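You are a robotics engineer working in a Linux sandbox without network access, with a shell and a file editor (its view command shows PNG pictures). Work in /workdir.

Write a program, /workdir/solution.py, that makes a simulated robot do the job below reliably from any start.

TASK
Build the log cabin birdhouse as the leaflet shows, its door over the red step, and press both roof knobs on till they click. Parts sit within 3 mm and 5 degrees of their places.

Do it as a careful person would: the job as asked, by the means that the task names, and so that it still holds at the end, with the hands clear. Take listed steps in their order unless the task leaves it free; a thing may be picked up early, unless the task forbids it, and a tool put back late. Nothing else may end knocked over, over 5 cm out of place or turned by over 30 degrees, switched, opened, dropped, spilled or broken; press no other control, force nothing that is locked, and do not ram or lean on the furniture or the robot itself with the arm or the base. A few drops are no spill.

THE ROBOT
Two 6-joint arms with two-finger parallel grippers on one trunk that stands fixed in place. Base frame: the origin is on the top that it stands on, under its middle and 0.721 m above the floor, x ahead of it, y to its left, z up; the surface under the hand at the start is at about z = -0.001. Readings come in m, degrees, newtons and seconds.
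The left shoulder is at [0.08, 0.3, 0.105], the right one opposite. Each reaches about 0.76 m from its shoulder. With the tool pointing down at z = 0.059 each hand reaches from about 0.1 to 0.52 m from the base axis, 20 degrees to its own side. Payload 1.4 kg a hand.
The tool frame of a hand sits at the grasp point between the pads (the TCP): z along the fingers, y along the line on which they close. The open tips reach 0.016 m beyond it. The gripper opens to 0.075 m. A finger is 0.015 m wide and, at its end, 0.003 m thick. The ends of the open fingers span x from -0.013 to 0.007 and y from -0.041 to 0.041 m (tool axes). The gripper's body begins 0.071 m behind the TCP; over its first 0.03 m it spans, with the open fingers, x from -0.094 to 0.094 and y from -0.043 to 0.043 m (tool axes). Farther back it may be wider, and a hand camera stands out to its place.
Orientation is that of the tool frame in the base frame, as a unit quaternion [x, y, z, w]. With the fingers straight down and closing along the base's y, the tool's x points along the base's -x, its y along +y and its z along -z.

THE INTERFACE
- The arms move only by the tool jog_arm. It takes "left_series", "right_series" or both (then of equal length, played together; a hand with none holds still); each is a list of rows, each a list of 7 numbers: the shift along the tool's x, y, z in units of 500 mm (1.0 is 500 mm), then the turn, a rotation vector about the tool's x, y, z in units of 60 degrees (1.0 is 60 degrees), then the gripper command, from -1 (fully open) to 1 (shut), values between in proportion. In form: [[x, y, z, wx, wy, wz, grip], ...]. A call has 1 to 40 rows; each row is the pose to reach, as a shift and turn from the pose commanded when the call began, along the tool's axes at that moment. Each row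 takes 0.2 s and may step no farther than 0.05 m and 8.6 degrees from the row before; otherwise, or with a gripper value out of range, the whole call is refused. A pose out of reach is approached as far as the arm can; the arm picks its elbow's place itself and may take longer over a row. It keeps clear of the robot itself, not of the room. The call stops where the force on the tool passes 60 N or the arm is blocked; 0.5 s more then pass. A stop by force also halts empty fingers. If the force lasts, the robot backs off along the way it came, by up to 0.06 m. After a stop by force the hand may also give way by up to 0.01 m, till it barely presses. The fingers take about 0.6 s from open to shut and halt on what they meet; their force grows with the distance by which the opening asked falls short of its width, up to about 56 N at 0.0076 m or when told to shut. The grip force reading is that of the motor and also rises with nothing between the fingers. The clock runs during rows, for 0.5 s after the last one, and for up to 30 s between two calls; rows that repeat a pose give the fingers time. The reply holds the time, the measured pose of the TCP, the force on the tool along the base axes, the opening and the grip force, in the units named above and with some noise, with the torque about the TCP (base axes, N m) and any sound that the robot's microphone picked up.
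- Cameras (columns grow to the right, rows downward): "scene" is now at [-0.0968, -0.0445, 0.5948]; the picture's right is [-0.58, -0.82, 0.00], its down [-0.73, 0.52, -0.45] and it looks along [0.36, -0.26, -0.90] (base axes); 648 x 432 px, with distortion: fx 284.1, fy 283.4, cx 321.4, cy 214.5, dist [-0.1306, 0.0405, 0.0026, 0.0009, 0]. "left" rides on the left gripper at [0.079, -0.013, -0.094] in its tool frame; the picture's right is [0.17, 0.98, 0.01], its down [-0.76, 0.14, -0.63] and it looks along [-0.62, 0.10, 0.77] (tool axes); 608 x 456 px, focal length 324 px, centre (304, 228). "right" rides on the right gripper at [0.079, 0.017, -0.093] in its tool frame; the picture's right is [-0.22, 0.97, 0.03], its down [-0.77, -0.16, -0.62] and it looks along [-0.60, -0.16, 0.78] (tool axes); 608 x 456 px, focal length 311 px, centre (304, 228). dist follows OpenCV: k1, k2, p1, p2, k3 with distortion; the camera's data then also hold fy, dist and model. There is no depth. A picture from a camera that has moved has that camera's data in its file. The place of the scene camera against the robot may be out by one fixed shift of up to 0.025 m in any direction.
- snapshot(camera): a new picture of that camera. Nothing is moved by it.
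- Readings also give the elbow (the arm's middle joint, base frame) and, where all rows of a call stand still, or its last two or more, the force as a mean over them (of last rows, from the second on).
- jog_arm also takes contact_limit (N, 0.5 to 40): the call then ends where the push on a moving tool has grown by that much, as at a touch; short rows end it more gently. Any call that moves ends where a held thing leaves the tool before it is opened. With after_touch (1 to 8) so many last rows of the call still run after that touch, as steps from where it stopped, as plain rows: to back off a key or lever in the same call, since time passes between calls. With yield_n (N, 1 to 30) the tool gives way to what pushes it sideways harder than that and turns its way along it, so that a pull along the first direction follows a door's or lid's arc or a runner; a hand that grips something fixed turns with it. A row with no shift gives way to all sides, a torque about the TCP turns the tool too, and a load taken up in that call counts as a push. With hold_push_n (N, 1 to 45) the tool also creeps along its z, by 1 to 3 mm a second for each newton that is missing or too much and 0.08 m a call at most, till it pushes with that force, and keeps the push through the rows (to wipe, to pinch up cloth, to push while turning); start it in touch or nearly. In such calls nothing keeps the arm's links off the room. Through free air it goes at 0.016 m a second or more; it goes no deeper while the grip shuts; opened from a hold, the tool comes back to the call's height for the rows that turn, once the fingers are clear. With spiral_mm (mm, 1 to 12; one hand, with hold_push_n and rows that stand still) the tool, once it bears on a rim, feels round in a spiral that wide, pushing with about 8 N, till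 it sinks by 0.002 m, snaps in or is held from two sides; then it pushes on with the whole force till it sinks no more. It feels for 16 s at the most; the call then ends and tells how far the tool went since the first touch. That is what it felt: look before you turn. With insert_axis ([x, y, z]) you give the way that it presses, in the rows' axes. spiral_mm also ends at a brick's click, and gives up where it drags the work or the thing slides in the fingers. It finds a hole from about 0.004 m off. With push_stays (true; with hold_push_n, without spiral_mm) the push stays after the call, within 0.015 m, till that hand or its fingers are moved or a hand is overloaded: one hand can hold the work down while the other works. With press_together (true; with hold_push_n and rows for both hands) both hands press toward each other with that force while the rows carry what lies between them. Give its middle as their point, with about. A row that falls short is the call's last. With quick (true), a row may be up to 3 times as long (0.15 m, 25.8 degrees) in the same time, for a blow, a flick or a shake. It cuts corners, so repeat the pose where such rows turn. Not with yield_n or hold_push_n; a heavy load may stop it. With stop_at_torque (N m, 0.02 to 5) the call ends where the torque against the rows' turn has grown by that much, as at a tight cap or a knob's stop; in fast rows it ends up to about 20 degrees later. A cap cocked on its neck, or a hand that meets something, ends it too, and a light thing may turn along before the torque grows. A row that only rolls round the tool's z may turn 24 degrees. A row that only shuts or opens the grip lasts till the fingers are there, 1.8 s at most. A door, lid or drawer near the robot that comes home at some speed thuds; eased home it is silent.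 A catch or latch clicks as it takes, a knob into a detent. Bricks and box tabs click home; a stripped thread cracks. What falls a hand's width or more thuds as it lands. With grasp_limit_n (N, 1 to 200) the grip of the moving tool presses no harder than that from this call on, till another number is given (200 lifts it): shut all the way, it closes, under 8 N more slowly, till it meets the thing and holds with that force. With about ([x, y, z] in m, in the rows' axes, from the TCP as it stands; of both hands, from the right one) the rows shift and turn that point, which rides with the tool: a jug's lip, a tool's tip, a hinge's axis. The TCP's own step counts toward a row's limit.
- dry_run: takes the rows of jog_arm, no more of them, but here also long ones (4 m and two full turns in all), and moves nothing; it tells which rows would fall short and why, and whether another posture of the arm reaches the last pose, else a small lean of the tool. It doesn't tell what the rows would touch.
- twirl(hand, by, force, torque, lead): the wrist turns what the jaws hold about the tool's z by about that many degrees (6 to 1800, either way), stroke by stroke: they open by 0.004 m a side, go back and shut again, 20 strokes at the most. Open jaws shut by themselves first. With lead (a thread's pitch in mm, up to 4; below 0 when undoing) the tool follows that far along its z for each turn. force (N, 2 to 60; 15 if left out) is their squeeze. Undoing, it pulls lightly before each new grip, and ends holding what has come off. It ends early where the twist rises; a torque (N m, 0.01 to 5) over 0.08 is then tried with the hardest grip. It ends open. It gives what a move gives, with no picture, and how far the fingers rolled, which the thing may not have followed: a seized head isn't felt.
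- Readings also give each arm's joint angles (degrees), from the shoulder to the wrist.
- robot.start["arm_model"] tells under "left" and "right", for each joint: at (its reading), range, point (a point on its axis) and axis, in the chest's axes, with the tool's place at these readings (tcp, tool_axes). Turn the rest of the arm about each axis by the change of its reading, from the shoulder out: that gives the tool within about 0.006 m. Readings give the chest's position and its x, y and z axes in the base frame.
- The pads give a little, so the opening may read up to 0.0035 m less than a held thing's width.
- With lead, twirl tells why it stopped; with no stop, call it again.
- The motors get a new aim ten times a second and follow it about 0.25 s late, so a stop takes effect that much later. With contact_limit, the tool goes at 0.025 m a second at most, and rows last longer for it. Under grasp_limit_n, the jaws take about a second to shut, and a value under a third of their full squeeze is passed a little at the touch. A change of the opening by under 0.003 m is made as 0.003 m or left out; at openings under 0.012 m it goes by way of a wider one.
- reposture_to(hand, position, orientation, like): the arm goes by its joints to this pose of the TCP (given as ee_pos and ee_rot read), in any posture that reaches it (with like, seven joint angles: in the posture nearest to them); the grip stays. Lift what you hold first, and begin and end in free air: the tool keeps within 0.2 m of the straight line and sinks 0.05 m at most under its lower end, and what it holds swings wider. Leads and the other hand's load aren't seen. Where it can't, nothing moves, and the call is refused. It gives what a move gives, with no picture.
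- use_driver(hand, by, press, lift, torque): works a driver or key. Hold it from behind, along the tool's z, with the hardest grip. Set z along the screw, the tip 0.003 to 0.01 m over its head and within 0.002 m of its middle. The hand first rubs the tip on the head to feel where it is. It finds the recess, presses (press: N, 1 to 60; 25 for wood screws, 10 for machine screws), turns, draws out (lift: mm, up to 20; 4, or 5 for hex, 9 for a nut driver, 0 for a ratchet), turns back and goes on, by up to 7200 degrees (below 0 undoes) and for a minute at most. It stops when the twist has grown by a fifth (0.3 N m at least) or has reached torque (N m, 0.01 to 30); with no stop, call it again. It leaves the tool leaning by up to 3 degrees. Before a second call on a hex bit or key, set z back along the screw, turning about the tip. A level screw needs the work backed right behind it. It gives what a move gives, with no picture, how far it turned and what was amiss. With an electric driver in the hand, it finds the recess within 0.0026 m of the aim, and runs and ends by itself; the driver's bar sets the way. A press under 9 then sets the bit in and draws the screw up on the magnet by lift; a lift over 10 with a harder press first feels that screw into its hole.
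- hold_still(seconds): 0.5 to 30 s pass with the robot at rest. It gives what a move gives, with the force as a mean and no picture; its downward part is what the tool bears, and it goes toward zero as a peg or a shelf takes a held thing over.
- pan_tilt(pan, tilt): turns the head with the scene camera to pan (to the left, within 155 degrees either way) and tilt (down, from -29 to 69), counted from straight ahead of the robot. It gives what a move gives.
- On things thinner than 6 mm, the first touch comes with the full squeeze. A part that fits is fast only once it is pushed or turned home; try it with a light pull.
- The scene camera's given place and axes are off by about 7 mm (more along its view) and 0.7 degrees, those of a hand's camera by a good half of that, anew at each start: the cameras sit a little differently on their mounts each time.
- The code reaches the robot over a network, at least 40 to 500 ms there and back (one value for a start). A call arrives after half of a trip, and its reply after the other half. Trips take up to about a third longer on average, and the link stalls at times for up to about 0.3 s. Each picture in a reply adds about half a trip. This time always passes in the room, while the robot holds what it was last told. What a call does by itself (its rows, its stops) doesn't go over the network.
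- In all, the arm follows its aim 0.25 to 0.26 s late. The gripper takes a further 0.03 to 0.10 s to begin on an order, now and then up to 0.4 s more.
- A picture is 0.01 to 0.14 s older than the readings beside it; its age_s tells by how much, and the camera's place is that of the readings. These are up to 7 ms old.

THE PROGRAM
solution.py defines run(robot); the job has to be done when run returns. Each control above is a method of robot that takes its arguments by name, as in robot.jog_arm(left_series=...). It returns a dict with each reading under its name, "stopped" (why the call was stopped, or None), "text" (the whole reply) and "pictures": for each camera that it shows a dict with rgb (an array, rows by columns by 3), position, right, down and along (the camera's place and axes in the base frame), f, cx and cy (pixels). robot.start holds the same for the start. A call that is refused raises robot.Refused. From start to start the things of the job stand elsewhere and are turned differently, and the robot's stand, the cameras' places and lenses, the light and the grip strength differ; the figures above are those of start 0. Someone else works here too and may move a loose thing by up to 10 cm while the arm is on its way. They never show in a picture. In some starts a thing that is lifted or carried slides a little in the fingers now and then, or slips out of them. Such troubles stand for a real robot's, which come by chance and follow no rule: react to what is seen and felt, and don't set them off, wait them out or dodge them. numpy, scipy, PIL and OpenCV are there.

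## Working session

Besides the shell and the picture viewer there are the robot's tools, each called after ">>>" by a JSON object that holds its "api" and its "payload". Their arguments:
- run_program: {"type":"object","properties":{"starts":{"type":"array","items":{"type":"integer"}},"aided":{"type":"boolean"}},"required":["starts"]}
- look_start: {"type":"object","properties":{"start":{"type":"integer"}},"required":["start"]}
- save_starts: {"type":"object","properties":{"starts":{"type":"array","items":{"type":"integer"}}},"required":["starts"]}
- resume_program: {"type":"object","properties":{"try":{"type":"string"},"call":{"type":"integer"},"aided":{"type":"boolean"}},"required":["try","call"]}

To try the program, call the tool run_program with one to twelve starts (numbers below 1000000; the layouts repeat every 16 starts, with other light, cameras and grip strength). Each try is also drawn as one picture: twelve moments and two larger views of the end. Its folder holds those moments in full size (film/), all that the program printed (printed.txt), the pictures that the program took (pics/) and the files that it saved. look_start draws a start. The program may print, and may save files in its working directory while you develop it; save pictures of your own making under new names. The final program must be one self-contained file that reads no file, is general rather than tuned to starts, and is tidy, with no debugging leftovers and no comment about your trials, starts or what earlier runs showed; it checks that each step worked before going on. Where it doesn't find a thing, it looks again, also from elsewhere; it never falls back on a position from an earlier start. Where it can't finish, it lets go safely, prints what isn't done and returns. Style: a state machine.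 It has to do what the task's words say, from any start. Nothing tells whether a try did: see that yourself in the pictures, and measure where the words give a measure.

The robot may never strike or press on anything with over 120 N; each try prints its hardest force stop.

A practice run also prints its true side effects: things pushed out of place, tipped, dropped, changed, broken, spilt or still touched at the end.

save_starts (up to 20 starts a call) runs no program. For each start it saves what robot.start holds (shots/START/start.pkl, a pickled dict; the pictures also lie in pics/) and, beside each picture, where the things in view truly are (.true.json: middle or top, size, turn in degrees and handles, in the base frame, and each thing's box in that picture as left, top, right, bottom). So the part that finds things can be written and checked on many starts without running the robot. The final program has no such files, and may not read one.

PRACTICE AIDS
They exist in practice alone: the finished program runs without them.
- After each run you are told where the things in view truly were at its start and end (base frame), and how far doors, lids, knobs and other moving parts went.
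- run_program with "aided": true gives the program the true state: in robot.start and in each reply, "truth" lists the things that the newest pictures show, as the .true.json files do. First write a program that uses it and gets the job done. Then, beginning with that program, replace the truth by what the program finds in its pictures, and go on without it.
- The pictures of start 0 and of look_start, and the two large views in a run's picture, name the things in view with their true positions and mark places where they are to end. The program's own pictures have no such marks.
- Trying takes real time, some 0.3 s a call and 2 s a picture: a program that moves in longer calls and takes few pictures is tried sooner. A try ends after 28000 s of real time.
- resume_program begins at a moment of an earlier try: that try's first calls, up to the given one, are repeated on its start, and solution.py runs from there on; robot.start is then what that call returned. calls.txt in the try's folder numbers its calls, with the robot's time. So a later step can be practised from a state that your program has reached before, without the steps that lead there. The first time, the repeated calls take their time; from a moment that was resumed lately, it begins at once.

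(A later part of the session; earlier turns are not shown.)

```bash
cd /workdir; wc -l m/*.py; cat build.py; cat ed.py; cat m/i_task.py
```

```text
   142 m/a_math.py
   251 m/b_shapes.py
   231 m/c_vision.py
   216 m/d_map.py
    72 m/d_plan.py
   340 m/e_arm.py
   102 m/f_find.py
   266 m/g_bench.py
   216 m/h_plans.py
   564 m/i_task.py
   130 m/z_dev.py
  2530 total
import glob,sys,re,pickle,base64
final='final' in sys.argv
src=''
for f in sorted(glob.glob('/workdir/m/[a-y]_*.py')): src+=open(f).read()
if final: src=''.join(l for l in src.splitlines(True) if not l.rstrip().endswith('#dev'))
else:
    src+=open('/workdir/m/z_dev.py').read()
    for a in sys.argv[1:]:
        if '=' in a: src+=a+'\n'
        if '@' in a:   # runs/NNN_startK@call
            d,c=a.split('@');ck=pickle.load(open(f'/workdir/runs/{d}/ck.pkl','rb'));c=max(k for k in ck if k<=int(c));print('resume at call',c)
            pickle.dump((c,ck[c]),open('/workdir/resume.pkl','wb'))
            src+="import base64\nRESUME=(%d,base64.b64decode(%r))\n"%(c,base64.b64encode(ck[c]))
open('/workdir/solution.py','w').write(src);compile(src,'solution.py','exec');print(len(src.splitlines()),'lines',len(src)//1000,'kB')
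def sub(f,*pairs):
    s=open(f).read()
    for a,b in zip(pairs[::2],pairs[1::2]):
        assert s.count(a)==1,(f,a,s.count(a)); s=s.replace(a,b)
    open(f,'w').write(s)
def between(f,a,b,new):
    s=open(f).read();i=s.index(a);j=s.index(b,i) if b else len(s);open(f,'w').write(s[:i]+new+s[j:])


# ---------------------------------------------------------------------------- state machine

SEATED = spread([0.6, 0.6, 0.25], [1.0, 0.2, 0.4])
RELEASED = spread([1.5, 1.5, 2], [3, 1.5, 1])
GRIPPED = spread([1.2, 0.4, 1.2], [1.5, 1.0, 0.5])
MOST_SETBACKS, MOST_STEPS = 10, 70


class Builder:
    """Each state is a method that does one step, checks it and returns the next state."""

    def __init__(self, robot):
        self.robot, self.bench = robot, Bench(robot)
        self.slots, self.spots, self.plan, self.yaw = leaflet_steps(), [], None, 0
        self.working, self.urgent, self.faults = set(self.bench.arms), list(TALL), []
        self.steps = self.setbacks = self.setbacks_in_hand = 0
        self.dropped = False

    def run(self):
        state = self.overlook
        state = dev_resume(self, state)  #dev
        while state:
            dbg('==', state.__name__, self.slot.name if self.slot else '', 't=%.0f' % max(a.reply['t'] for a in self.bench.arms), 'call', CALLS[0])  #dev
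            try:
                state = state()
            except (Setback, self.robot.Refused) as setback:
                print(f"{state.__name__}: {setback}")
                dbg('!! SETBACK', setback)  #dev
                self.setbacks += 1
                state = self.recover
            self.steps += 1
            if state and (self.setbacks > MOST_SETBACKS or self.steps > MOST_STEPS):
                state = self.finish
            state = dev_hook(self, state)  #dev

    # The house

    @property
    def slot(self):
        """The next empty slot."""
        return next((slot for slot in self.slots if slot.part is None), None)

    def target(self):
        """Where the next part belongs, given where the parts below it are."""
        slot = self.slot
        points = np.array([transform(support.part.local() @ inverse(support.nominal), point) if support else point
                           for support, point in zip(slot.supports, transform(slot.nominal, slot.kind.seats))])
        along = points[-1] - points[0]
        rotation = turn(Z, np.degrees(np.arctan2(along[1], along[0])))
        return self.bench.house.pose() @ shift(*points.mean(0)) @ rotation @ shift(*-slot.kind.seats.mean(0))

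    def measure_seat(self, view):
        """Measures the house and the parts that carry the next one, unless the roof shades them."""
        fit = self.bench.measure_house(view)
        for support in filter(None, self.slot.supports) if self.slot.kind is not ROOF else ():
            view.measure(support.part, PEG if self.slot.kind is KNOB else None)
        return fit

    # Getting about

    def use(self, arm):
        """Gets the other arm out of the way."""
        for other in self.working - {arm}:
            self.park(other)
        self.working = {arm}

    def park(self, arm):
        if not any(self.station(arm, azimuth, 0.25, 0.22) for azimuth in (-55, -80, -30)):
            raise Setback("an arm can't get out of the way")

    def station(self, arm, azimuth, radius, height):
        """Goes to a place over the table, given as seen from the arm's shoulder; False if it can't."""
        pose = shift(*SHOULDER[arm.side][:2], height) @ turn(Z, MIRROR[arm.side] * azimuth) @ shift(radius) @ TOOL_DOWN
        return arm.reach([arm.leaning(pose, margin=3)], self.bench.relief())

    def viewpoint(self, arm, point, aside=0, distance=0.25, azimuth=None):
        """Looks at a point from that azimuth, or from so far aside of the arm's own, as nearly as can be."""
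        self.use(arm)
        arm.clear_view()
        if azimuth is None:
            x, y, _ = -arm.outward(point)
            azimuth = np.degrees(np.arctan2(y, x)) + aside
        aim = transform(arm.camera.local(), np.array([0, -0.28, 0.96]))
        aims = [arm.camera.local()[:3, 3] + (aim - arm.camera.local()[:3, 3]) * (distance + more) for more in (0, 0.05)]
        poses = (arm.leaning(shift(*point) @ turn(Z, azimuth + off) @ turn(X, 180) @ shift(*-aim), point, margin=3)
                 for off in (0, 20, -20, 40, -40, 70, -70, 100, -100, 140, -140) for aim in aims)
        return self.bench.look(arm) if arm.reach(poses, self.bench.relief()) else None

    def standing_off(self, arm, pose):
        """Looks from near a pose over the work, set back so that the camera sees all of it."""
        poses = (arm.nearest(shift(z=extra) @ pose @ shift(back)) for extra in (0, 0.015, 0.035, 0.06) for back in (0.02, 0))
        if not arm.reach(poses, self.bench.relief()):
            raise Setback("there is no clear way")
        return self.bench.look(arm)

    def examine(self, view, sure=0.5):
        if view:
            self.bench.register(view)
            self.bench.discover(view, sure)

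    def sweep(self, arm, azimuths, radius, kinds):
        """Looks over the table from these stations, and closer wherever a missing thing may be."""
        bench = self.bench
        for azimuth in azimuths:
            if bench.missing(kinds):
                self.use(arm)
                arm.clear_view()
                if self.station(arm, azimuth, radius, 0.19) or self.station(arm, azimuth, radius, 0.24):
                    self.examine(bench.look(arm))

    def follow_hints(self, kinds, most=8):
        for _ in range(most):
            point = self.bench.next_hint(kinds)
            if point is None:
                return
            dbg('   hint', point * 1000)  #dev
            left = point[1] > 0 and norm(point[:2] - SHOULDER["right"][:2]) > 0.5 - 0.2 * (point[0] < 0.12)
            arm = self.bench.left if left else self.bench.right
            if left:
                self.calibrate_left()
            self.examine(self.viewpoint(arm, point), 0.44)

    def calibrate_left(self):
        """Before its first work, the left arm learns its errors from what the right one has found."""
        arm = self.bench.left
        if not arm.calibrated:
            self.use(arm)
            for azimuth in (50, 75, 25):
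                if self.station(arm, azimuth, 0.25, 0.19):
                    self.examine(self.bench.look(arm))
            arm.calibrated = True

    # States that look round

    def overlook(self):
        """The scene camera's first look, with the right arm to one side and then to the other."""
        bench = self.bench
        for arm in bench.arms:
            fingers = Body(bench.belief, arm, np.eye(4), spread(0.2, 0.1))
            view = View(self.robot.start["pictures"][arm.side], arm.camera, [])
            view.measure(fingers, hand_shape(arm.opening, FINGER), [], spread(0.4, 0.8), 0.012)
            arm.set_fingers(0.002)
        self.use(bench.right)
        for azimuth, pan, tilt in ((50, -72, 69), (-70, -12, 66)):
            self.station(bench.right, azimuth, 0.25, 0.19)
            view = bench.overview(pan, tilt)
            if azimuth > 0:
                bench.find_leaflet(view)
            self.examine(view)
        return self.calibrate

    def calibrate(self):
        """Looks at the floor from three sides, which tells the right arm's errors."""
        bench, seen = self.bench, 0
        for aside, distance in ((0, 0.27), (70, 0.24), (-70, 0.24), (35, 0.27), (-35, 0.27)):
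            if bench.house is None:
                self.follow_hints([FLOOR], 3)
                self.sweep(bench.right, (-25, 0, 25, -50, 50), 0.18, [FLOOR])
            if bench.house is None:
                raise Setback("the floor can't be found")
            view = self.viewpoint(bench.right, bench.house.position(), aside, distance)
            if view and bench.measure_house(view):
                seen += 1
            elif view:
                bench.forget(bench.house)
                bench.discover(view)
            if seen == 3:
                return self.survey
        raise Setback("the floor can't be measured")

    def survey(self):
        bench = self.bench
        self.sweep(bench.right, (-22, -48, -74, -100), 0.23, [ROOF, LONG_LOG])
        self.follow_hints([ROOF, LONG_LOG])
        self.sweep(bench.right, (5, 32, 58), 0.23, PARTS)
        self.follow_hints(PARTS)
        return self.choose

    def search(self):
        """Looks everywhere for a tall or fallen part that might be in the way, or for the part that is needed next."""
        bench, kinds = self.bench, self.bench.missing(self.urgent) or [self.slot.kind]
        self.follow_hints(kinds)
        for azimuth, pan, tilt in ((-70, -12, 66), (50, -72, 69)):
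            if bench.missing(kinds) and kinds[0] not in LOGS:
                self.use(bench.right)
                self.station(bench.right, azimuth, 0.25, 0.24)
                self.examine(bench.overview(pan, tilt))
                self.follow_hints(kinds)
        for radius in (0.2, 0.3):
            self.sweep(bench.right, range(70, -120, -24), radius, kinds)
            self.follow_hints(kinds)
            if bench.missing(kinds):
                self.calibrate_left()
                self.sweep(bench.left, range(95, -10, -24), radius, kinds)
                self.follow_hints(kinds)
        if bench.missing(kinds):
            bench.upset, self.setbacks = True, self.setbacks + 3
            raise Setback(f"a {kinds[0].name} can't be found")
        return self.choose

    def find_fallen(self):
        """Looks from several sides for how a part has come to lie."""
        bench, arm, part = self.bench, self.plan.arm, self.plan.part
        point, count = part.position() * [1, 1, 0] + [0, 0, 0.02], len(bench.things)
        bench.forget(part)
        bench.upset = True
        self.urgent.append(part.kind)
        for aside in (0, 70, -70, 35, -35, 110, -110):
            if len(bench.things) < count and bench.missing([part.kind]):
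                self.examine(self.viewpoint(arm, point, aside, 0.27))
        return self.choose

    def find_house(self):
        """Looks from farther off for a house that isn't where it was."""
        bench = self.bench
        for aside in (0, 60, -60):
            bench.house.loosen(spread([30, 30, 0], [0, 0, 7]))
            view = self.viewpoint(bench.right, bench.house.position(), aside, 0.3)
            if view and bench.measure_house(view):
                return self.carry if bench.right.held else self.choose
        raise Setback("the house can't be found")

    def find_door(self):
        """Looks at the gables' faces till it is plain which one has the door."""
        for side, gable in itertools.product((90, -90), self.bench.loose(GABLE)):
            if self.door_gable() is None:
                point = gable.position() + [0, 0, 0.03]
                x, y, _ = -self.bench.right.outward(point)
                azimuths = sorted((heading(gable.pose()) + side, heading(gable.pose()) - side),
                                  key=lambda azimuth: -side * (x * np.cos(np.radians(azimuth)) + y * np.sin(np.radians(azimuth))))
                self.examine(self.viewpoint(self.bench.right, point, distance=0.22, azimuth=azimuths[0]))
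        if self.door_gable() is None:
            raise Setback("the door can't be made out")
        return self.choose

    def door_gable(self):
        gables = self.bench.loose(GABLE)
        marks = [np.median(gable.door_marks) if gable.door_marks else 0.5 for gable in gables]
        return gables[np.argmax(marks)] if max(marks, default=0) > 0.6 and np.ptp(marks + [0.5]) > 0.15 else None

    # States that build

    def choose(self):
        bench, slot = self.bench, self.slot
        if bench.right.clicks < sum(part.kind is KNOB for part in bench.mounted):
            return self.press
        if slot is None:
            return self.inspect
        if not bench.loose(slot.kind) or bench.missing(self.urgent):
            return self.search
        strays = bench.strays()
        plan = self.rescue(strays)
        if plan is None:
            if slot.door and self.door_gable() is None:
                return self.find_door
            parts = [part for part in ([self.door_gable()] if slot.door else bench.loose(slot.kind)) if part not in strays]
            plan = (best_plan(bench, parts, self.target(), self.spots) if parts else None) or self.rescue(parts)
        self.plan = plan
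        if plan is None:
            raise Setback(f"no {slot.kind.name} can be reached")
        dbg('   plan', plan.arm.side, name_of(plan.part), round(plan.cost, 2), plan.yaw, plan.grasp[:3, 3] * 1000, round(180 - lean(plan.grasp)), type(plan).__name__, 'tool', round(180 - lean(plan.pick_pose())), 'att', round(lean(plan.attitude)), plan.spot is not None and plan.spot[:3, 3] * 1000)  #dev
        if plan.arm is bench.left and not plan.arm.calibrated:
            self.calibrate_left()
            return self.choose
        return self.approach

    def rescue(self, parts):
        """A plan to get the first of the parts that can be got at onto a free spot."""
        return next(filter(None, (rescue_plan(self.bench, part, self.spots) for part in parts)), None)

    def approach(self):
        """Goes over the part and makes sure of it and of its neighbours."""
        bench, arm, part = self.bench, self.plan.arm, self.plan.part
        self.use(arm)
        arm.set_fingers(self.plan.opening)
        view = self.standing_off(arm, self.plan.pick_pose(part.kind.standoff))
        if not bench.confirm(view, part):
            self.follow_hints([part.kind], 1)
            return self.choose
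        bench.register(view, part)
        return self.grasp

    def grasp(self):
        plan, arm, part = self.plan, self.plan.arm, self.plan.part
        kind, goal, relief = part.kind, plan.pick_pose(), self.bench.relief(*plan.touchable)
        if not (arm.fits(goal, relief, arm.opening - 0.003, 0) and arm.permits(arm.line(goal))
                and arm.reach([arm.nearest(plan.pick_pose(plan.depth + 0.009))], relief, 0.012)):
            raise Setback(f"there is no room to take the {kind.name} that way")
        arm.move(plan.pick_pose(plan.depth))
        arm.settle(plan.pick_pose(plan.depth), 0.0015)
        arm.move(goal, 0.008)
        arm.settle(goal, 0.0007 if kind is KNOB else 0.001, tries=3)
        dbg('   at pick', to_twist(inverse(goal) @ arm.pose()) * U)  #dev
        slack = to_twist(inverse(arm.pose()) @ goal) * [1, 0, 1, 0, 1, 0]
        arm.set_fingers(0)
        dbg('   width', arm.opening)  #dev
        if not arm.grips(plan.width):
            raise Setback(f"the fingers missed the {kind.name}")
        if not part.fallen:
            self.spots.append(part.pose() @ shift(z=-kind.rest))
        part.attach(arm, from_twist(slack) @ inverse(plan.grasp), GRIPPED)
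        arm.held, arm.held_width, self.setbacks_in_hand = part, plan.width, 0
        arm.rise(0.03)
        return self.carry

    def place(self):
        """Where the part in hand is to go."""
        return (self.target() if self.plan.spot is None else self.plan.spot) @ turn(Z, self.yaw)

    def hold(self):
        """The tool in the frame of that place, once the part is there."""
        return self.plan.attitude @ inverse(self.plan.part.local())

    def tool_over(self, height):
        return tool_over(self.plan.arm, self.plan.part.kind, self.place(), self.hold(), height)

    def measure_held(self, view):
        """Measures the part in hand, which may have slid between the pads."""
        part = self.plan.part
        for slide in (spread([1.5, 0, 1.5], [0, 1.5, 0]), spread([6, 0.3, 4], [3, 9, 1])):
            part.loosen(slide, inverse(part.local()) @ shift(z=0.009))
            if view.measure(part):
                return
        if self.plan.spot is None:
            raise Setback(f"the {part.kind.name} has shifted in the hand")

    def carry(self):
        bench, arm, part = self.bench, self.plan.arm, self.plan.part
        self.yaw = 0
        ways = ways_down(arm, part.kind, self.place(), self.hold(), bench.relief(), 1)
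        if not ways:
            raise Setback(f"the {part.kind.name} can't be set down as it is held")
        self.yaw = min(ways)[1]
        pose = shift(z=max(0.04, part.kind.travel + 0.03)) @ self.tool_over(0)
        view = self.standing_off(arm, self.toward_middle() @ pose if self.plan.spot is None else pose)
        self.measure_held(view)
        if self.plan.spot is not None:
            bench.register(view)
            return self.set_down
        if not self.measure_seat(view) and part.kind is not ROOF:
            return self.find_house
        return self.seat

    def toward_middle(self):
        """The shift from the slot toward the house's middle that brings all of the house into view."""
        inward = (self.bench.house.position() - self.target()[:3, 3]) * [1, 1, 0]
        return shift(*inward * (0 if self.slot.kind is KNOB else 0.6))

    def set_down(self):
        """Lays the part on a free spot."""
        arm, part = self.plan.arm, self.plan.part
        arm.move(self.tool_over(0.012))
        arm.settle(self.tool_over(0.012), 0.001, tries=3)
        arm.move(self.tool_over(-0.002), 0.004, free=False)
        part.attach(WORLD, self.place(), spread([2, 2, 1], [0.5, 0.5, 1.5]))
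        part.failures = []
        arm.let_go()
        arm.rise(part.kind.standoff)
        if isinstance(self.plan, Rescue):
            return self.find_fallen
        self.bench.register(self.bench.look(arm))
        return self.choose

    def misfit(self):
        """Where the seats of the part in hand are against their places, in the slot's axes."""
        seats = self.slot.kind.seats
        return transform(inverse(self.place()) @ self.plan.part.pose(), seats) - seats

    def line_up(self):
        """Brings the part to just over its seat, by the hand camera."""
        arm, part = self.plan.arm, self.plan.part
        travel = part.kind.travel
        arm.move(self.tool_over(travel + 0.007))
        view = self.bench.look(arm)
        dbg('   before look', self.misfit().ravel() * 1000)  #dev
        self.measure_held(view)
        self.measure_seat(view)
        dbg('   after look', self.misfit().ravel() * 1000)  #dev
        hover = self.tool_over(travel + 0.003)
        arm.move(hover)
        arm.settle(hover, 0.0004, transform(part.local(), part.kind.seats))
        dbg('   hover', self.misfit().ravel() * 1000, arm.force)  #dev

    def seen_height(self):
        """How far over its seat the camera shows the part in hand to be."""
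        arm, part = self.plan.arm, self.plan.part
        arm.belief.loosen(arm.drift, spread(1.5, 0.5))
        part.loosen(spread([0.3, 0.1, 0.5], [0.5, 0.7, 0.2]))
        self.bench.jostle()
        view = self.bench.look(arm)
        view.measure(part)
        self.measure_seat(view)
        dbg('   SEEN', self.misfit().ravel() * 1000)  #dev
        return self.misfit()[:, 2].max()

    def seat(self):
        arm, part = self.plan.arm, self.plan.part
        travel = part.kind.travel
        arm.move(arm.leaning(self.tool_over(travel + 0.016)))
        for leeway in (0.0025, 0.003, 0.0035):
            self.line_up()
            for height in ramp(travel, -0.003, 0.0095):
                arm.move(self.tool_over(height), 0.003, free=False)
                dbg('   pressed', round(height * 1000), self.misfit().ravel() * 1000, arm.force)  #dev
                if self.misfit()[:, 2].mean() > height + 0.005:
                    break
            if self.seen_height() < leeway + part.kind.snap:
                return self.release
            arm.move(arm.leaning(self.tool_over(travel + 0.012)))
            arm.belief.reset(arm.drift, arm.DRIFT_SIGMAS)
        raise Setback(f"the {part.kind.name} doesn't go in")

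    def release(self):
        """Draws the wall plumb by the seated part and lets go."""
        bench, arm, part, slot = self.bench, self.plan.arm, self.plan.part, self.slot
        plumb = flattened(bench.house.pose() @ slot.nominal @ turn(Z, self.yaw))
        tool = shift(z=0.0007) @ plumb @ inverse(flattened(part.pose())) @ arm.pose()
        seats = transform(part.local(), part.kind.seats)
        dbg('   plumb', (transform(tool, seats) - transform(arm.pose(), seats)).ravel() * 1000)  #dev
        arm.move(tool, free=False)
        arm.settle(tool, 0.0006, seats, 3)
        arm.let_go()
        arm.belief.reset(arm.drift, arm.DRIFT_SIGMAS)
        bench.jostle()
        part.attach(bench.house, slot.nominal, RELEASED)
        arm.rise(part.kind.standoff - 0.01, tool)
        return self.check

    def check(self):
        """Looks whether the part has stayed in its seat, from other sides too if it seems not to have."""
        bench, arm, part, slot = self.bench, self.plan.arm, self.plan.part, self.slot
        above = self.toward_middle() @ shift(z=part.kind.standoff) @ self.place() @ self.plan.grasp
        for aside in (0, 50, -50):
            part.attach(bench.house, slot.nominal, RELEASED)
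            view = self.viewpoint(arm, part.position(), aside, 0.22) if aside else self.standing_off(arm, above)
            if view and self.shows_seated(view):
                break
        else:
            raise Setback(f"the {part.kind.name} isn't seated")
        part.attach(bench.house, flattened(inverse(bench.house.pose()) @ self.target()) @ shift(z=slot.nominal[2, 3]), SEATED)
        view.measure(part)
        if part.kind is ROOF:
            for support in slot.supports:
                support.part.loosen(spread(0.3, [0.7, 0, 0]))
        slot.part, self.setbacks, self.steps = part, 0, 0
        dbg('   WALL', [((s.part.local() - s.nominal)[:2, 3] * 1000).round(1).tolist() for s in self.slots if s.part][-3:])  #dev
        dev_truth(self)  #dev
        return self.choose

    def shows_seated(self, view):
        part, seats = self.plan.part, self.slot.kind.seats
        self.measure_seat(view)
        if not view.measure(part):
            return False
        error = transform(inverse(self.target()) @ part.pose(), seats) - seats
        dbg('   PLACED', error.ravel() * 1000, 'vs nominal', to_twist(inverse(self.slot.nominal) @ part.local()) * U)  #dev
        return np.abs(error).max() < 0.0033 + part.kind.snap

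    def press(self):
        """Pushes a knob home with the tips of the shut fingers, harder step by step, till it clicks."""
        bench, arm = self.bench, self.bench.right
        knobs = [slot.part for slot in self.slots if slot.part and slot.kind is KNOB]
        knob = knobs[(-1 - self.setbacks // 2) % len(knobs)]
        self.use(arm)
        arm.set_fingers(0)
        view = self.standing_off(arm, shift(z=0.02) @ pressing_pose(arm, knob))
        knob.loosen(spread(0.6, 0))
        bench.measure_house(view)
        if not view.measure(knob):
            raise Setback("a knob isn't on its peg")
        pose = pressing_pose(arm, knob)
        arm.move(shift(z=0.008) @ pose)
        arm.move(shift(z=0.004) @ pose)
        arm.settle(shift(z=0.004) @ pose, 0.0006, FINGERTIP[None])
        arm.move(shift(z=-0.001) @ pose, 0.003, free=False)
        touch, clicks = arm.pose(), arm.clicks
        dbg('   touch', (transform(touch, FINGERTIP) - transform(pose, FINGERTIP)) * 1000, arm.force, 'lean', 180 - lean(pose), 'lead', arm.lead)  #dev
        for force in (6, 14, 22, 28, 33, 38, 43, 47, 51, 54, 57):
            arm.push(touch, FINGERTIP, force)
            dbg('   pushed', force, (transform(arm.pose(), FINGERTIP) - transform(touch, FINGERTIP)) * 1000, arm.force, 'q', arm.q)  #dev
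            if arm.clicks > clicks:
                break
        self.bench.look(arm)  #dev
        for less in ramp(force, 0, 14):
            arm.push(touch, FINGERTIP, less)
            dbg('   eased', round(less), (transform(arm.pose(), FINGERTIP) - transform(touch, FINGERTIP)) * 1000, arm.force)  #dev
        arm.rise(0.02, touch)
        bench.jostle()
        if arm.clicks <= clicks:
            raise Setback("a knob didn't click")
        self.setbacks = self.steps = 0
        return self.choose

    def inspect(self):
        """Measures the finished house from several sides."""
        bench = self.bench
        for aside in (0, 65, -65):
            view = self.viewpoint(bench.right, bench.house.position() + [0, 0, 0.07], aside, 0.27)
            if view and bench.measure_house(view):
                for part in bench.mounted:
                    if view.outline(part).share > 0.2:
                        view.measure(part)
            dbg('   WALL', [((s.part.local() - s.nominal)[:3, 3] * 1000).round(1).tolist() for s in self.slots if s.part][-7:])  #dev
            dev_truth(self)  #dev
        return self.finish

    # States for when things go wrong, and the last one

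    def recover(self):
        """Backs the hand off and finds out where the part has got to."""
        bench = self.bench
        for arm in self.working:
            if arm.held and not arm.grips(arm.held_width):
                arm.held.attach(WORLD, arm.held.pose(), RELEASED)
                arm.held, self.dropped = None, True
            if arm.held is None and arm.grip == 1 and arm.opening > 0.003:
                arm.set_fingers(arm.opening + 0.01)
            arm.rise(0.03)
        if self.plan is None or self.plan.part not in bench.things:
            return self.choose if bench.house else self.calibrate
        arm, part = self.plan.arm, self.plan.part
        if self.dropped:
            self.dropped = False
            return self.find_fallen
        if arm.held:
            self.setbacks_in_hand += 1
            return self.carry if self.setbacks_in_hand < 2 else self.put_back
        if part.parent is WORLD:
            part.failures.append((arm.side, self.plan.pick_pose()))
        elif not any(slot.part is part for slot in self.slots):
            part.attach(WORLD, part.pose(), spread(3, 4))
            part.fallen = bench.upset = True
            self.urgent.append(part.kind)
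        return self.choose

    def put_back(self):
        """Finds a free spot for the part in hand, so that it can be taken anew."""
        arm, part, relief = self.plan.arm, self.plan.part, self.bench.relief()
        for grasp in (inverse(part.local()), self.plan.grasp):
            for place in free_places(part.kind, self.spots[::-1], relief):
                if ways_down(arm, part.kind, place, self.plan.attitude @ grasp, relief):
                    part.attach(arm, inverse(grasp), GRIPPED)
                    self.plan.spot = place
                    return self.carry
        raise Setback(f"there is nowhere to put the {part.kind.name}")

    def finish(self):
        """Lays down what is still in hand, gets the hands clear and tells what isn't done."""
        for arm in self.working:
            try:
                if arm.held:
                    arm.lay_down(self.bench.relief())
                self.park(arm)
            except (Setback, self.robot.Refused) as setback:
                print(f"finish: {setback}")
        left = [slot.name for slot in self.slots if slot.part is None]
        left += ["pressing the knobs home"] * (self.bench.right.clicks < KNOB.count)
        print("Not done: " + ", ".join(left) if left else "The birdhouse is built and both knobs have clicked.")


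def run(robot):
    Builder(robot).run()
```

```bash
cd /workdir; cat m/h_plans.py m/z_dev.py
```

```text
# --------------------------------------------------------------------------------- planning

FINGER_END = FINGER.hulls[0].points
FINGERTIP = np.array([0.004, 0, 0.0158])
CLEARANCE = 0.013
ROOF_TILT = 6.5
PEG_WIDTH = 0.0062
PITCHES = (0, 3.5, -3.5, 7, -7, 14, -14, 21, -21, 28, -28)


def grasp_pose(kind, offset, pitch, tilt=0):
    """The tool in the frame of a part: offset along it toward the camera, pitched, and tilted about it."""
    tool = turn(X, 180) @ turn(Y, pitch)
    middle = transform(tool, np.array([-0.002, 0, 0.009]))
    level = kind.tips + 0.00022 * abs(tilt) - transform(tool, FINGER_END)[:, 2].min()
    return turn(X, tilt) @ shift(offset - middle[0], 0, level) @ tool


def grasps(kind, arm, tilts=(0,)):
    """Grasps with their costs; upright ones that let the camera see the near seat are best."""
    options = []
    for (rank, offset), pitch, tilt in itertools.product(enumerate(kind.offsets), PITCHES, tilts):
        grasp = grasp_pose(kind, offset, pitch, tilt)
        corner = transform(inverse(grasp @ arm.camera.local()), kind.seats[-1] * [1, 1, 0] + [0.012, 0, 0.008])
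        unseen = kind is not KNOB and corner[1] / corner[2] < -arm.half_view
        options.append(((abs(pitch) + abs(tilt)) / 10 + rank / 3 + unseen, grasp))
    return options


def pressing_pose(arm, knob):
    """The shut fingers on a knob, leant so that the wrist has room to give way under the push."""
    x, y, _ = arm.outward(knob.position())
    top = shift(*knob.position()) @ shift(z=KNOB.height) @ turn(Z, np.degrees(np.arctan2(y, x))) @ TOOL_DOWN
    choices = []
    for pitch in range(6, 33, 2):
        pose = top @ turn(Y, -pitch) @ shift(*-FINGERTIP)
        q, above = arm.angles_for(pose), arm.angles_for(shift(z=0.008) @ pose, 2)
        if q is not None and above is not None:
            choices.append((max(arm.bearing(q, FINGERTIP, 45)[3], 85) + pitch / 20, pitch, pose))
    if not choices:
        raise Setback("a knob is out of reach")
    return min(choices)[2]


def yaws(kind):
    """The turns of a part that make no difference."""
    return range(0, 360, kind.period or 15)


def tool_over(arm, kind, place, grasp, height, margin=0):
    """The tool that holds a part so high over its place; a roof may tilt about the pegs for it."""
    tool = shift(z=height) @ place @ grasp
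    if kind is not ROOF:
        return tool
    pivot = transform(place, kind.seats.mean(0)) - [0, 0, np.clip(kind.travel - height, 0, 0.022) / 2]
    leant = arm.leaning(tool, pivot, ROOF_TILT - margin + 300 * max(height, 0), place[:3, 0])
    return tool if leant is None else leant


def awkwardness(arm, low, high, relief, opening, margin=2.5):
    """The cost of coming down from one tool pose to another; None if the arm can't."""
    angles = [arm.angles_for(pose, margin) for pose in (low, high)]
    if any(q is None for q in angles) or not all(arm.fits(pose, relief, opening) for pose in (low, high)):
        return None
    if not arm.links_fit(angles[0], relief):
        return None
    _, _, elbow, _, _, roll = angles[0]
    return abs(roll) / 200 + max(0, 45 - elbow) / 20 + max(0, elbow - 125) / 15


def ways_down(arm, kind, place, grasp, relief, margin=2.5):
    """Costs and turns with which an arm can set a part down at a place."""
    ways = []
    for yaw in yaws(kind):
        low, high = (tool_over(arm, kind, place @ turn(Z, yaw), grasp, z, margin) for z in (0, kind.travel + 0.008))
        cost = awkwardness(arm, low, high, relief, kind.width + 0.01, 1 if kind is ROOF else margin)
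        if cost is not None:
            ways.append((cost + lean(inverse(place @ turn(Z, yaw) @ grasp) @ high) / 5, yaw))
    return ways


class Plan:
    """Which arm takes which part with what grasp, and the spot that it goes to, if not to the house."""

    def __init__(self, cost, arm, part, yaw, grasp, spot=None):
        self.cost, self.arm, self.part, self.yaw, self.grasp, self.spot = cost, arm, part, yaw, grasp, spot
        kind = part.kind
        self.width, self.opening, self.attitude, self.touchable = kind.width, kind.width + CLEARANCE, np.eye(4), [part]
        self.depth = 0.026 if kind is GABLE else kind.height - kind.rest - kind.tips + 0.003

    def pick_pose(self, back=0):
        """The tool at the part, or so far back on its way there."""
        return shift(z=back) @ self.part.pose() @ turn(Z, self.yaw) @ self.grasp

    def misgivings(self):
        """The cost of being like plans that have failed."""
        return sum(2 * np.exp(-norm(to_twist(inverse(failed) @ self.pick_pose()) / spread(20, 30)) ** 2) + 0.5
                   for side, failed in self.part.failures if side == self.arm.side)


class Rescue(Plan):
    """A plan for a part that lies askew or hemmed in: it is set down in another attitude."""

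    def __init__(self, cost, arm, part, yaw, grasp, width, touchable):
        super().__init__(cost, arm, part, yaw, grasp)
        self.width, self.opening, self.touchable = width, width + (0.008 if part.kind in LOGS else CLEARANCE), touchable

    def pick_pose(self, back=0):
        return super().pick_pose() @ shift(z=-back)


def ways_up(arm, part, options, relief):
    """Plans to pick a part with one of these costs and grasps."""
    plans = []
    for (cost, grasp), yaw in itertools.product(options, yaws(part.kind)):
        plan = Plan(cost, arm, part, yaw, grasp)
        extra = awkwardness(arm, plan.pick_pose(), plan.pick_pose(0.03), relief, plan.opening)
        if extra is not None:
            plan.cost += extra + plan.misgivings()
            plans.append(plan)
    return plans


def fitting_grasps(arm, kind, place, relief):
    """The costs and grasps with which an arm can set a part down at a place."""
    ways = [(cost, grasp, ways_down(arm, kind, place, grasp, relief)) for cost, grasp in grasps(kind, arm)]
    return [(cost + min(down)[0], grasp) for cost, grasp, down in ways if down]


def cheapest(plans):
    return min(plans, key=lambda plan: plan.cost, default=None)


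def best_plan(bench, parts, target, spots):
    """The easiest way to get one of the parts to the target, if need be by way of a free spot."""
    kind, right, relief = parts[0].kind, bench.right, bench.relief()
    options = fitting_grasps(right, kind, target, relief)
    reliefs = {part: bench.relief(part) for part in parts}
    plans = [plan for part in parts for plan in ways_up(right, part, options, reliefs[part])]
    if plans and cheapest(plans).cost < 4:
        return cheapest(plans)
    tilts = (0, 14, -14) if kind in LOGS else (0,)
    picks = [plan for arm in bench.arms for part in parts
             for plan in ways_up(arm, part, grasps(kind, arm, tilts), reliefs[part])]
    picks.sort(key=lambda plan: plan.cost)
    for place in free_places(kind, spots, relief):
        onward = cheapest(ways_up(right, Thing(Belief(), kind, place, np.zeros(6)), options, relief))
        for pick in picks if onward else ():
            down = ways_down(pick.arm, kind, place, pick.grasp, relief)
            if down:
                cost = (pick.cost + min(down)[0] + onward.cost) / 2 + 3
                plans.append(Plan(cost, pick.arm, pick.part, pick.yaw, pick.grasp, place))
                break
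    return cheapest(plans)


def pinches(kind, arm):
    """Costs, grasps and widths: the usual ones, and ones with the fingertips from many sides."""
    tip, options = turn(X, 180) @ shift(z=-0.0113), [(cost, grasp, kind.width) for cost, grasp in grasps(kind, arm)]
    if kind in LOGS:
        end = kind.shape.points[:, 0].max() - 0.008
        return [(abs(x) / 0.04 + abs(pitch) / 15, shift(x) @ turn(X, tilt) @ turn(Y, pitch) @ tip, kind.width)
                for x in (0, 0.022, -0.022, end, -end) for tilt in range(-108, 109, 9) for pitch in (0, 20, -20)]
    if kind is not ROOF:
        height, width = (0.077, PEG_WIDTH) if kind is GABLE else (0.008, kind.width)
        options += [(2, shift(z=height) @ turn(X, tilt) @ turn(Z, 90) @ tip, width) for tilt in range(-70, 71, 5)]
    return options


def slant(tool):
    """The cost of the tool's lean; a lean of the line on which the fingers close counts most."""
    return (lean(tool @ turn(X, 180)) / 40) ** 2 + (np.degrees(np.arcsin(tool[2, 1])) / 18) ** 2


def rescue_picks(bench, part):
    """The ways to get hold of a part, best first; the fingers may nudge small parts aside."""
    touchable = [part] + bench.loose(*LOGS, KNOB)
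    ground = np.clip(part.cloud(0.003)[:, 2].min(), 0, TRAY_FLOOR) - 0.002
    firm, whole = bench.relief(*touchable, ground=ground), bench.relief(part, ground=ground)
    picks = []
    for arm in bench.arms:
        for (cost, grasp, width), yaw in itertools.product(pinches(part.kind, arm), yaws(part.kind)):
            plan = Rescue(cost + (arm is bench.left), arm, part, yaw, grasp, width, touchable)
            low = plan.pick_pose()
            high = arm.nearest(plan.pick_pose(0.03)) if slant(low) < 8 and arm.angles_for(low) is not None else None
            extra = None if high is None else awkwardness(arm, low, high, firm, plan.opening)
            if extra is not None:
                tips = transform(low, arm.hand(plan.opening)[0])
                plan.cost += extra + slant(low) + 2 * plan.misgivings() + 60 * np.mean(whole.under(tips) > tips[:, 2])
                picks.append(plan)
    return sorted(picks, key=lambda plan: plan.cost)


def rescue_plan(bench, part, spots):
    """The easiest way to get a part onto a free spot, as nearly upright as can be."""
    kind, relief = part.kind, bench.relief(part, ground=TRAY_FLOOR - 0.002)
    places = free_places(kind, spots, relief)
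    rolls = {GABLE: (0, 90), KNOB: (0, 12, 22, 90), ROOF: (0,)}.get(kind, (0, 9, 54, 90))
    attitudes = {sign * roll: shift(z=-kind.rest) @ kind.attitude(sign * roll) for roll in rolls for sign in (1, -1)}
    choices = [(pick.cost + abs(roll) / 6 + slant(attitude @ pick.grasp), pick, attitude)
               for pick in rescue_picks(bench, part) for roll, attitude in attitudes.items() if slant(attitude @ pick.grasp) < 4]
    for cost, pick, attitude in sorted(choices, key=lambda choice: choice[0])[:300]:
        ways = [(extra, index) for index, place in enumerate(places)
                for extra, _ in ways_down(pick.arm, kind, place, attitude @ pick.grasp, relief, 4)]
        if ways:
            pick.cost, pick.spot, pick.attitude = cost, places[min(ways)[1]], attitude
            return pick
    return None


def free_places(kind, spots, relief):
    """The poses of a part on those of the spots that have room for it."""
    places = [spot @ shift(z=kind.rest) for spot in spots]
    return [place for place in places if relief.gap(transform(place, kind.shape.cloud(0.005)), 0.004) > -0.004]


# dev
import pickle, time, io, os, zlib
U = np.r_[[1000] * 3, [57.2958] * 3]
np.set_printoptions(precision=1, suppress=True, linewidth=200)
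TRACE, LINES, T0, CALLS, PICS, CK = [], [], time.time(), [0], [], {}
CAP = 3600
LIMIT, RESUME, TRUTH, TRUTHS, TFLOOR = 99, None, [], [], []
def dev_truth(b, acc=None):
    if not TRUTH: return
    for _, _, tr in TRUTHS[-6:]:
        for t in (tr['things'] if isinstance(tr, dict) else tr):
            if 'floor' in t['name']: TFLOOR[:] = [shift(t['centre'][0], t['centre'][1], t['foot_top_z'][0]) @ turn(Z, t['yaw']) @ shift(y=0.016)]
    out = {} if acc is None else acc
    for t in (TRUTH[0]['things'] if isinstance(TRUTH[0], dict) else TRUTH[0]) if TFLOOR else ():
        p = transform(inverse(TFLOOR[0]), np.array(t['centre']))
        for s in b.slots:
            n = s.nominal[:3, 3] + [0, 0, 0.048 if s.kind is GABLE else s.kind.height / 2 - s.kind.rest]
            if s.part and s.kind.name in t['name'] and 'tray' not in t['name'] and ('knob' in t['name']) == (s.kind is KNOB) and np.abs(p - n).max() < 0.009:
                out[s.name] = ((p - n) * 1000).round(1).tolist() + ['WRONG'] * (s.kind is GABLE and ('door' in t['name']) != s.door)
    dbg('   TRUTH', {k: out[k] for k in [s.name for s in b.slots if s.name in out][-3:]})
    return out
def dbg(*a, level=1):
    LINES.append(' '.join(str(x) for x in a))
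def name_of(b):
    if not hasattr(b, 'kind'): return 'body'
    return b.kind.name + '@%d,%d' % tuple(b.position()[:2] * 1000)
def trace_fit(view, body, shape, pose, cov, fit, screens):
    ch = to_twist(inverse(pose) @ fit.pose) * U
    dbg('     fit', getattr(view, 'no', '?'), name_of(body), 'n=%d sc=%.2f m=%.2f' % (fit.count, fit.score, fit.match), ch, 'sd', np.sqrt(np.diag(cov)) * U)
    o0 = Outline(view.picture, shape, pose, screens)
    TRACE.append(dict(no=getattr(view, 'no', None), name=name_of(body), prior=o0.pixels.astype(np.float16), pose=fit.pose, cam=view.camera.pose(), score=fit.score,
                      px=view.picture.project(transform(fit.pose, fit.outline.points)).astype(np.float32), w=fit.weights.astype(np.float16) if fit.count else np.zeros(len(fit.outline))))
_vi = View.__init__
def _view_init(self, data, *a, **k):
    _vi(self, data, *a, **k); self.no = len(PICS)
    PICS.append(dict({k: v for k, v in data.items() if k != 'rgb'}, png=cv2.imencode('.jpg', data['rgb'][:, :, ::-1], [cv2.IMWRITE_JPEG_QUALITY, 97, cv2.IMWRITE_JPEG_SAMPLING_FACTOR, cv2.IMWRITE_JPEG_SAMPLING_FACTOR_444])[1], cam=self.camera.pose()))
View.__init__ = _view_init
class Counted:
    def __init__(self, robot): self.__dict__['r'] = robot
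    def __getattr__(self, n):
        f = getattr(self.r, n)
        if n in ('start', 'Refused'): return f
        def g(**k):
            CALLS[0] += 1; r = f(**k)
            if n == 'snapshot' and 'truth' in r: TRUTH[:] = [r['truth']]; TRUTHS.append((CALLS[0], len(PICS), r['truth']))
            for l in r.get('text', '').splitlines():
                if n != 'snapshot' and not l.startswith(('t:', 'left_', 'right_', 'chest', 'head pan', 'right joints', 'left joints', 'every row')): dbg('   SAID', l[:300], [k for k in r if 'sound' in k or 'hear' in k])
            return r
        return g
def _named(robot):
    d = {k: v for k, v in globals().items() if isinstance(v, (type, Kind, World))}; d['robot'] = robot
    return {k: v for k, v in d.items() if not isinstance(v, type) or v.__module__ == Kind.__module__}
def dev_save(b, state):
    ids = {id(v): k for k, v in _named(b.robot).items()}; f = io.BytesIO(); p = pickle.Pickler(f)
    p.persistent_id = lambda o: ids.get(id(o)); keep = [(a.hands, a.reply) for a in b.bench.arms]
    for a in b.bench.arms: a.hands, a.reply = {}, {'t': a.reply['t'], 'text': a.reply['text']}
    p.dump(({k: v for k, v in b.__dict__.items() if k != 'target'}, state.__name__))
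    for a, k in zip(b.bench.arms, keep): a.hands, a.reply = k
    return zlib.compress(f.getvalue(), 1)
def dev_load(b, blob):
    u = pickle.Unpickler(io.BytesIO(zlib.decompress(blob))); u.persistent_load = _named(b.robot).get
    d, name = u.load(); b.__dict__.update(d); return getattr(b, name)
def dev_resume(b, state):
    if RESUME is None: return state
    CALLS[0] = RESUME[0]; return dev_load(b, RESUME[1])
DROP, DROPDATA, DROPSLOTS, DROPLOG, RNG = [None], False, None, [], [None]
_jog = Arm.jog
def _drop_jog(self, poses):
    if self.held and DROP[0] is not None:
        DROP[0] -= len(poses)
        if DROP[0] < 0:
            k = min(len(poses) + DROP[0], 30); DROP[0] = None; poses = poses[:k + 2]
            s = self.series(poses); rows = s[self.side + '_series']; wide = float(1 - 2 * (self.held.kind.width + 0.005) / 0.075)
            for r in rows[k:]: r[6] = wide
            rows += [rows[-1][:6] + [wide]] * 2 + [rows[-1][:6] + [1.0]] * 2
            self.call('jog_arm', **s); self.command = poses[-1]
            dbg('   DEVDROP', name_of(self.held), 'z', round(self.held.position()[2] * 1000))
            raise Setback('DEV drop')
    _jog(self, poses)
Arm.jog = _drop_jog
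def dev_drops(b):
    bench = b.bench; real = b.target
    order = [b.slot.kind, GABLE, KNOB, LONG_LOG, SHORT_LOG, GABLE, KNOB, LONG_LOG, SHORT_LOG, ROOF]
    for n, kind in enumerate(order):
        try:
            slot = next(s for s in b.slots if s.part is None and s.kind is kind)
            b.target = real if n == 0 else (lambda: bench.house.pose() @ slot.nominal)
            b.plan = best_plan(bench, bench.loose(kind), b.target(), b.spots)
            if b.plan is None or b.plan.arm is bench.left: continue
            state = b.approach; DROP[0] = int(RNG[0].integers(17, 32) if n == 0 else RNG[0].integers(4, 18))
            while state.__name__ in ('approach', 'grasp', 'carry') + ('seat',) * (n == 0): state = state()
            if bench.right.held: DROP[0] = 0; bench.right.jog([bench.right.command] * 2)
        except (Setback, b.robot.Refused, IndexError) as e:
            dbg('!!', e)
        DROP[0] = None; part = bench.right.held
        if part:
            pose = part.pose(); bench.right.held = None; bench.things.remove(part); kind.count -= 1; first = len(PICS); cks = []
            try:
                bench.right.rise(0.03)
                for aside, distance in ((0, 0.27), (50, 0.22)):
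                    view = b.viewpoint(bench.right, pose[:3, 3] * [1, 1, 0], aside, distance)
                    if view: bench.register(view); cks.append((len(PICS) - 1, dev_save(b, b.choose)))
            except (Setback, b.robot.Refused) as e: dbg('!!', e)
            DROPLOG.append((kind.name, pose, cks)); pickle.dump(DROPLOG, open('drops.pkl', 'wb'))
def dev_hook(b, state):
    if RNG[0] is None: RNG[:] = [np.random.default_rng(int(abs(b.bench.right.mount[0, 3]) * 1e9))]; RNG.append(int(RNG[0].integers(0, 7)))
    if DROPDATA and state and state.__name__ == 'choose' and len(b.bench.mounted) >= RNG[1]: return dev_drops(b)
    if state and state.__name__ in ('choose', 'seat', 'recover', 'press'): CK[CALLS[0]] = dev_save(b, state)
    return None if len(b.bench.mounted) >= LIMIT or time.time() - T0 > CAP else state
def run(robot):
    b = Builder.__new__(Builder)
    try:
        robot = Counted(robot)
        if RESUME is None: b.__init__(robot)
        else: b.robot = robot
        b.run()
    except Exception:
        import traceback; traceback.print_exc(); dbg(traceback.format_exc())
    try:
        if 'truth' in robot.start and b.bench.house:
            acc = {}; b.bench.overview(-35, 60)
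            for _, _, tr in TRUTHS[-4:]: TRUTH[:] = [tr]; dev_truth(b, acc)
            w = max(acc, key=lambda k: norm(np.array(acc[k][:3]))); dbg('FINAL', acc)
            print('final', len(acc), 'worst', w, acc[w], 'WRONG' * ('WRONG' in str(acc)))
    except Exception as e: print('eval', repr(e))
    for a in b.bench.arms: dbg(a.side, 'model', a.belief[a.model][:9].round(2).tolist(), 'cam', a.belief[a.camera] * U, 'lag', a.lag.round(2).tolist())
    print('placed', sum(s.part is not None for s in b.slots), 'pictures', len(PICS), 'real %.0f cpu %.0f' % (time.time() - T0, time.process_time()), 'sim', max(a.reply['t'] for a in b.bench.arms))
    open('dbg.txt', 'w').write('\n'.join(LINES)); pickle.dump((PICS, TRACE), open('trace.pkl', 'wb')); pickle.dump(CK, open('ck.pkl', 'wb')); pickle.dump(TRUTHS, open('truth.pkl', 'wb'))
```

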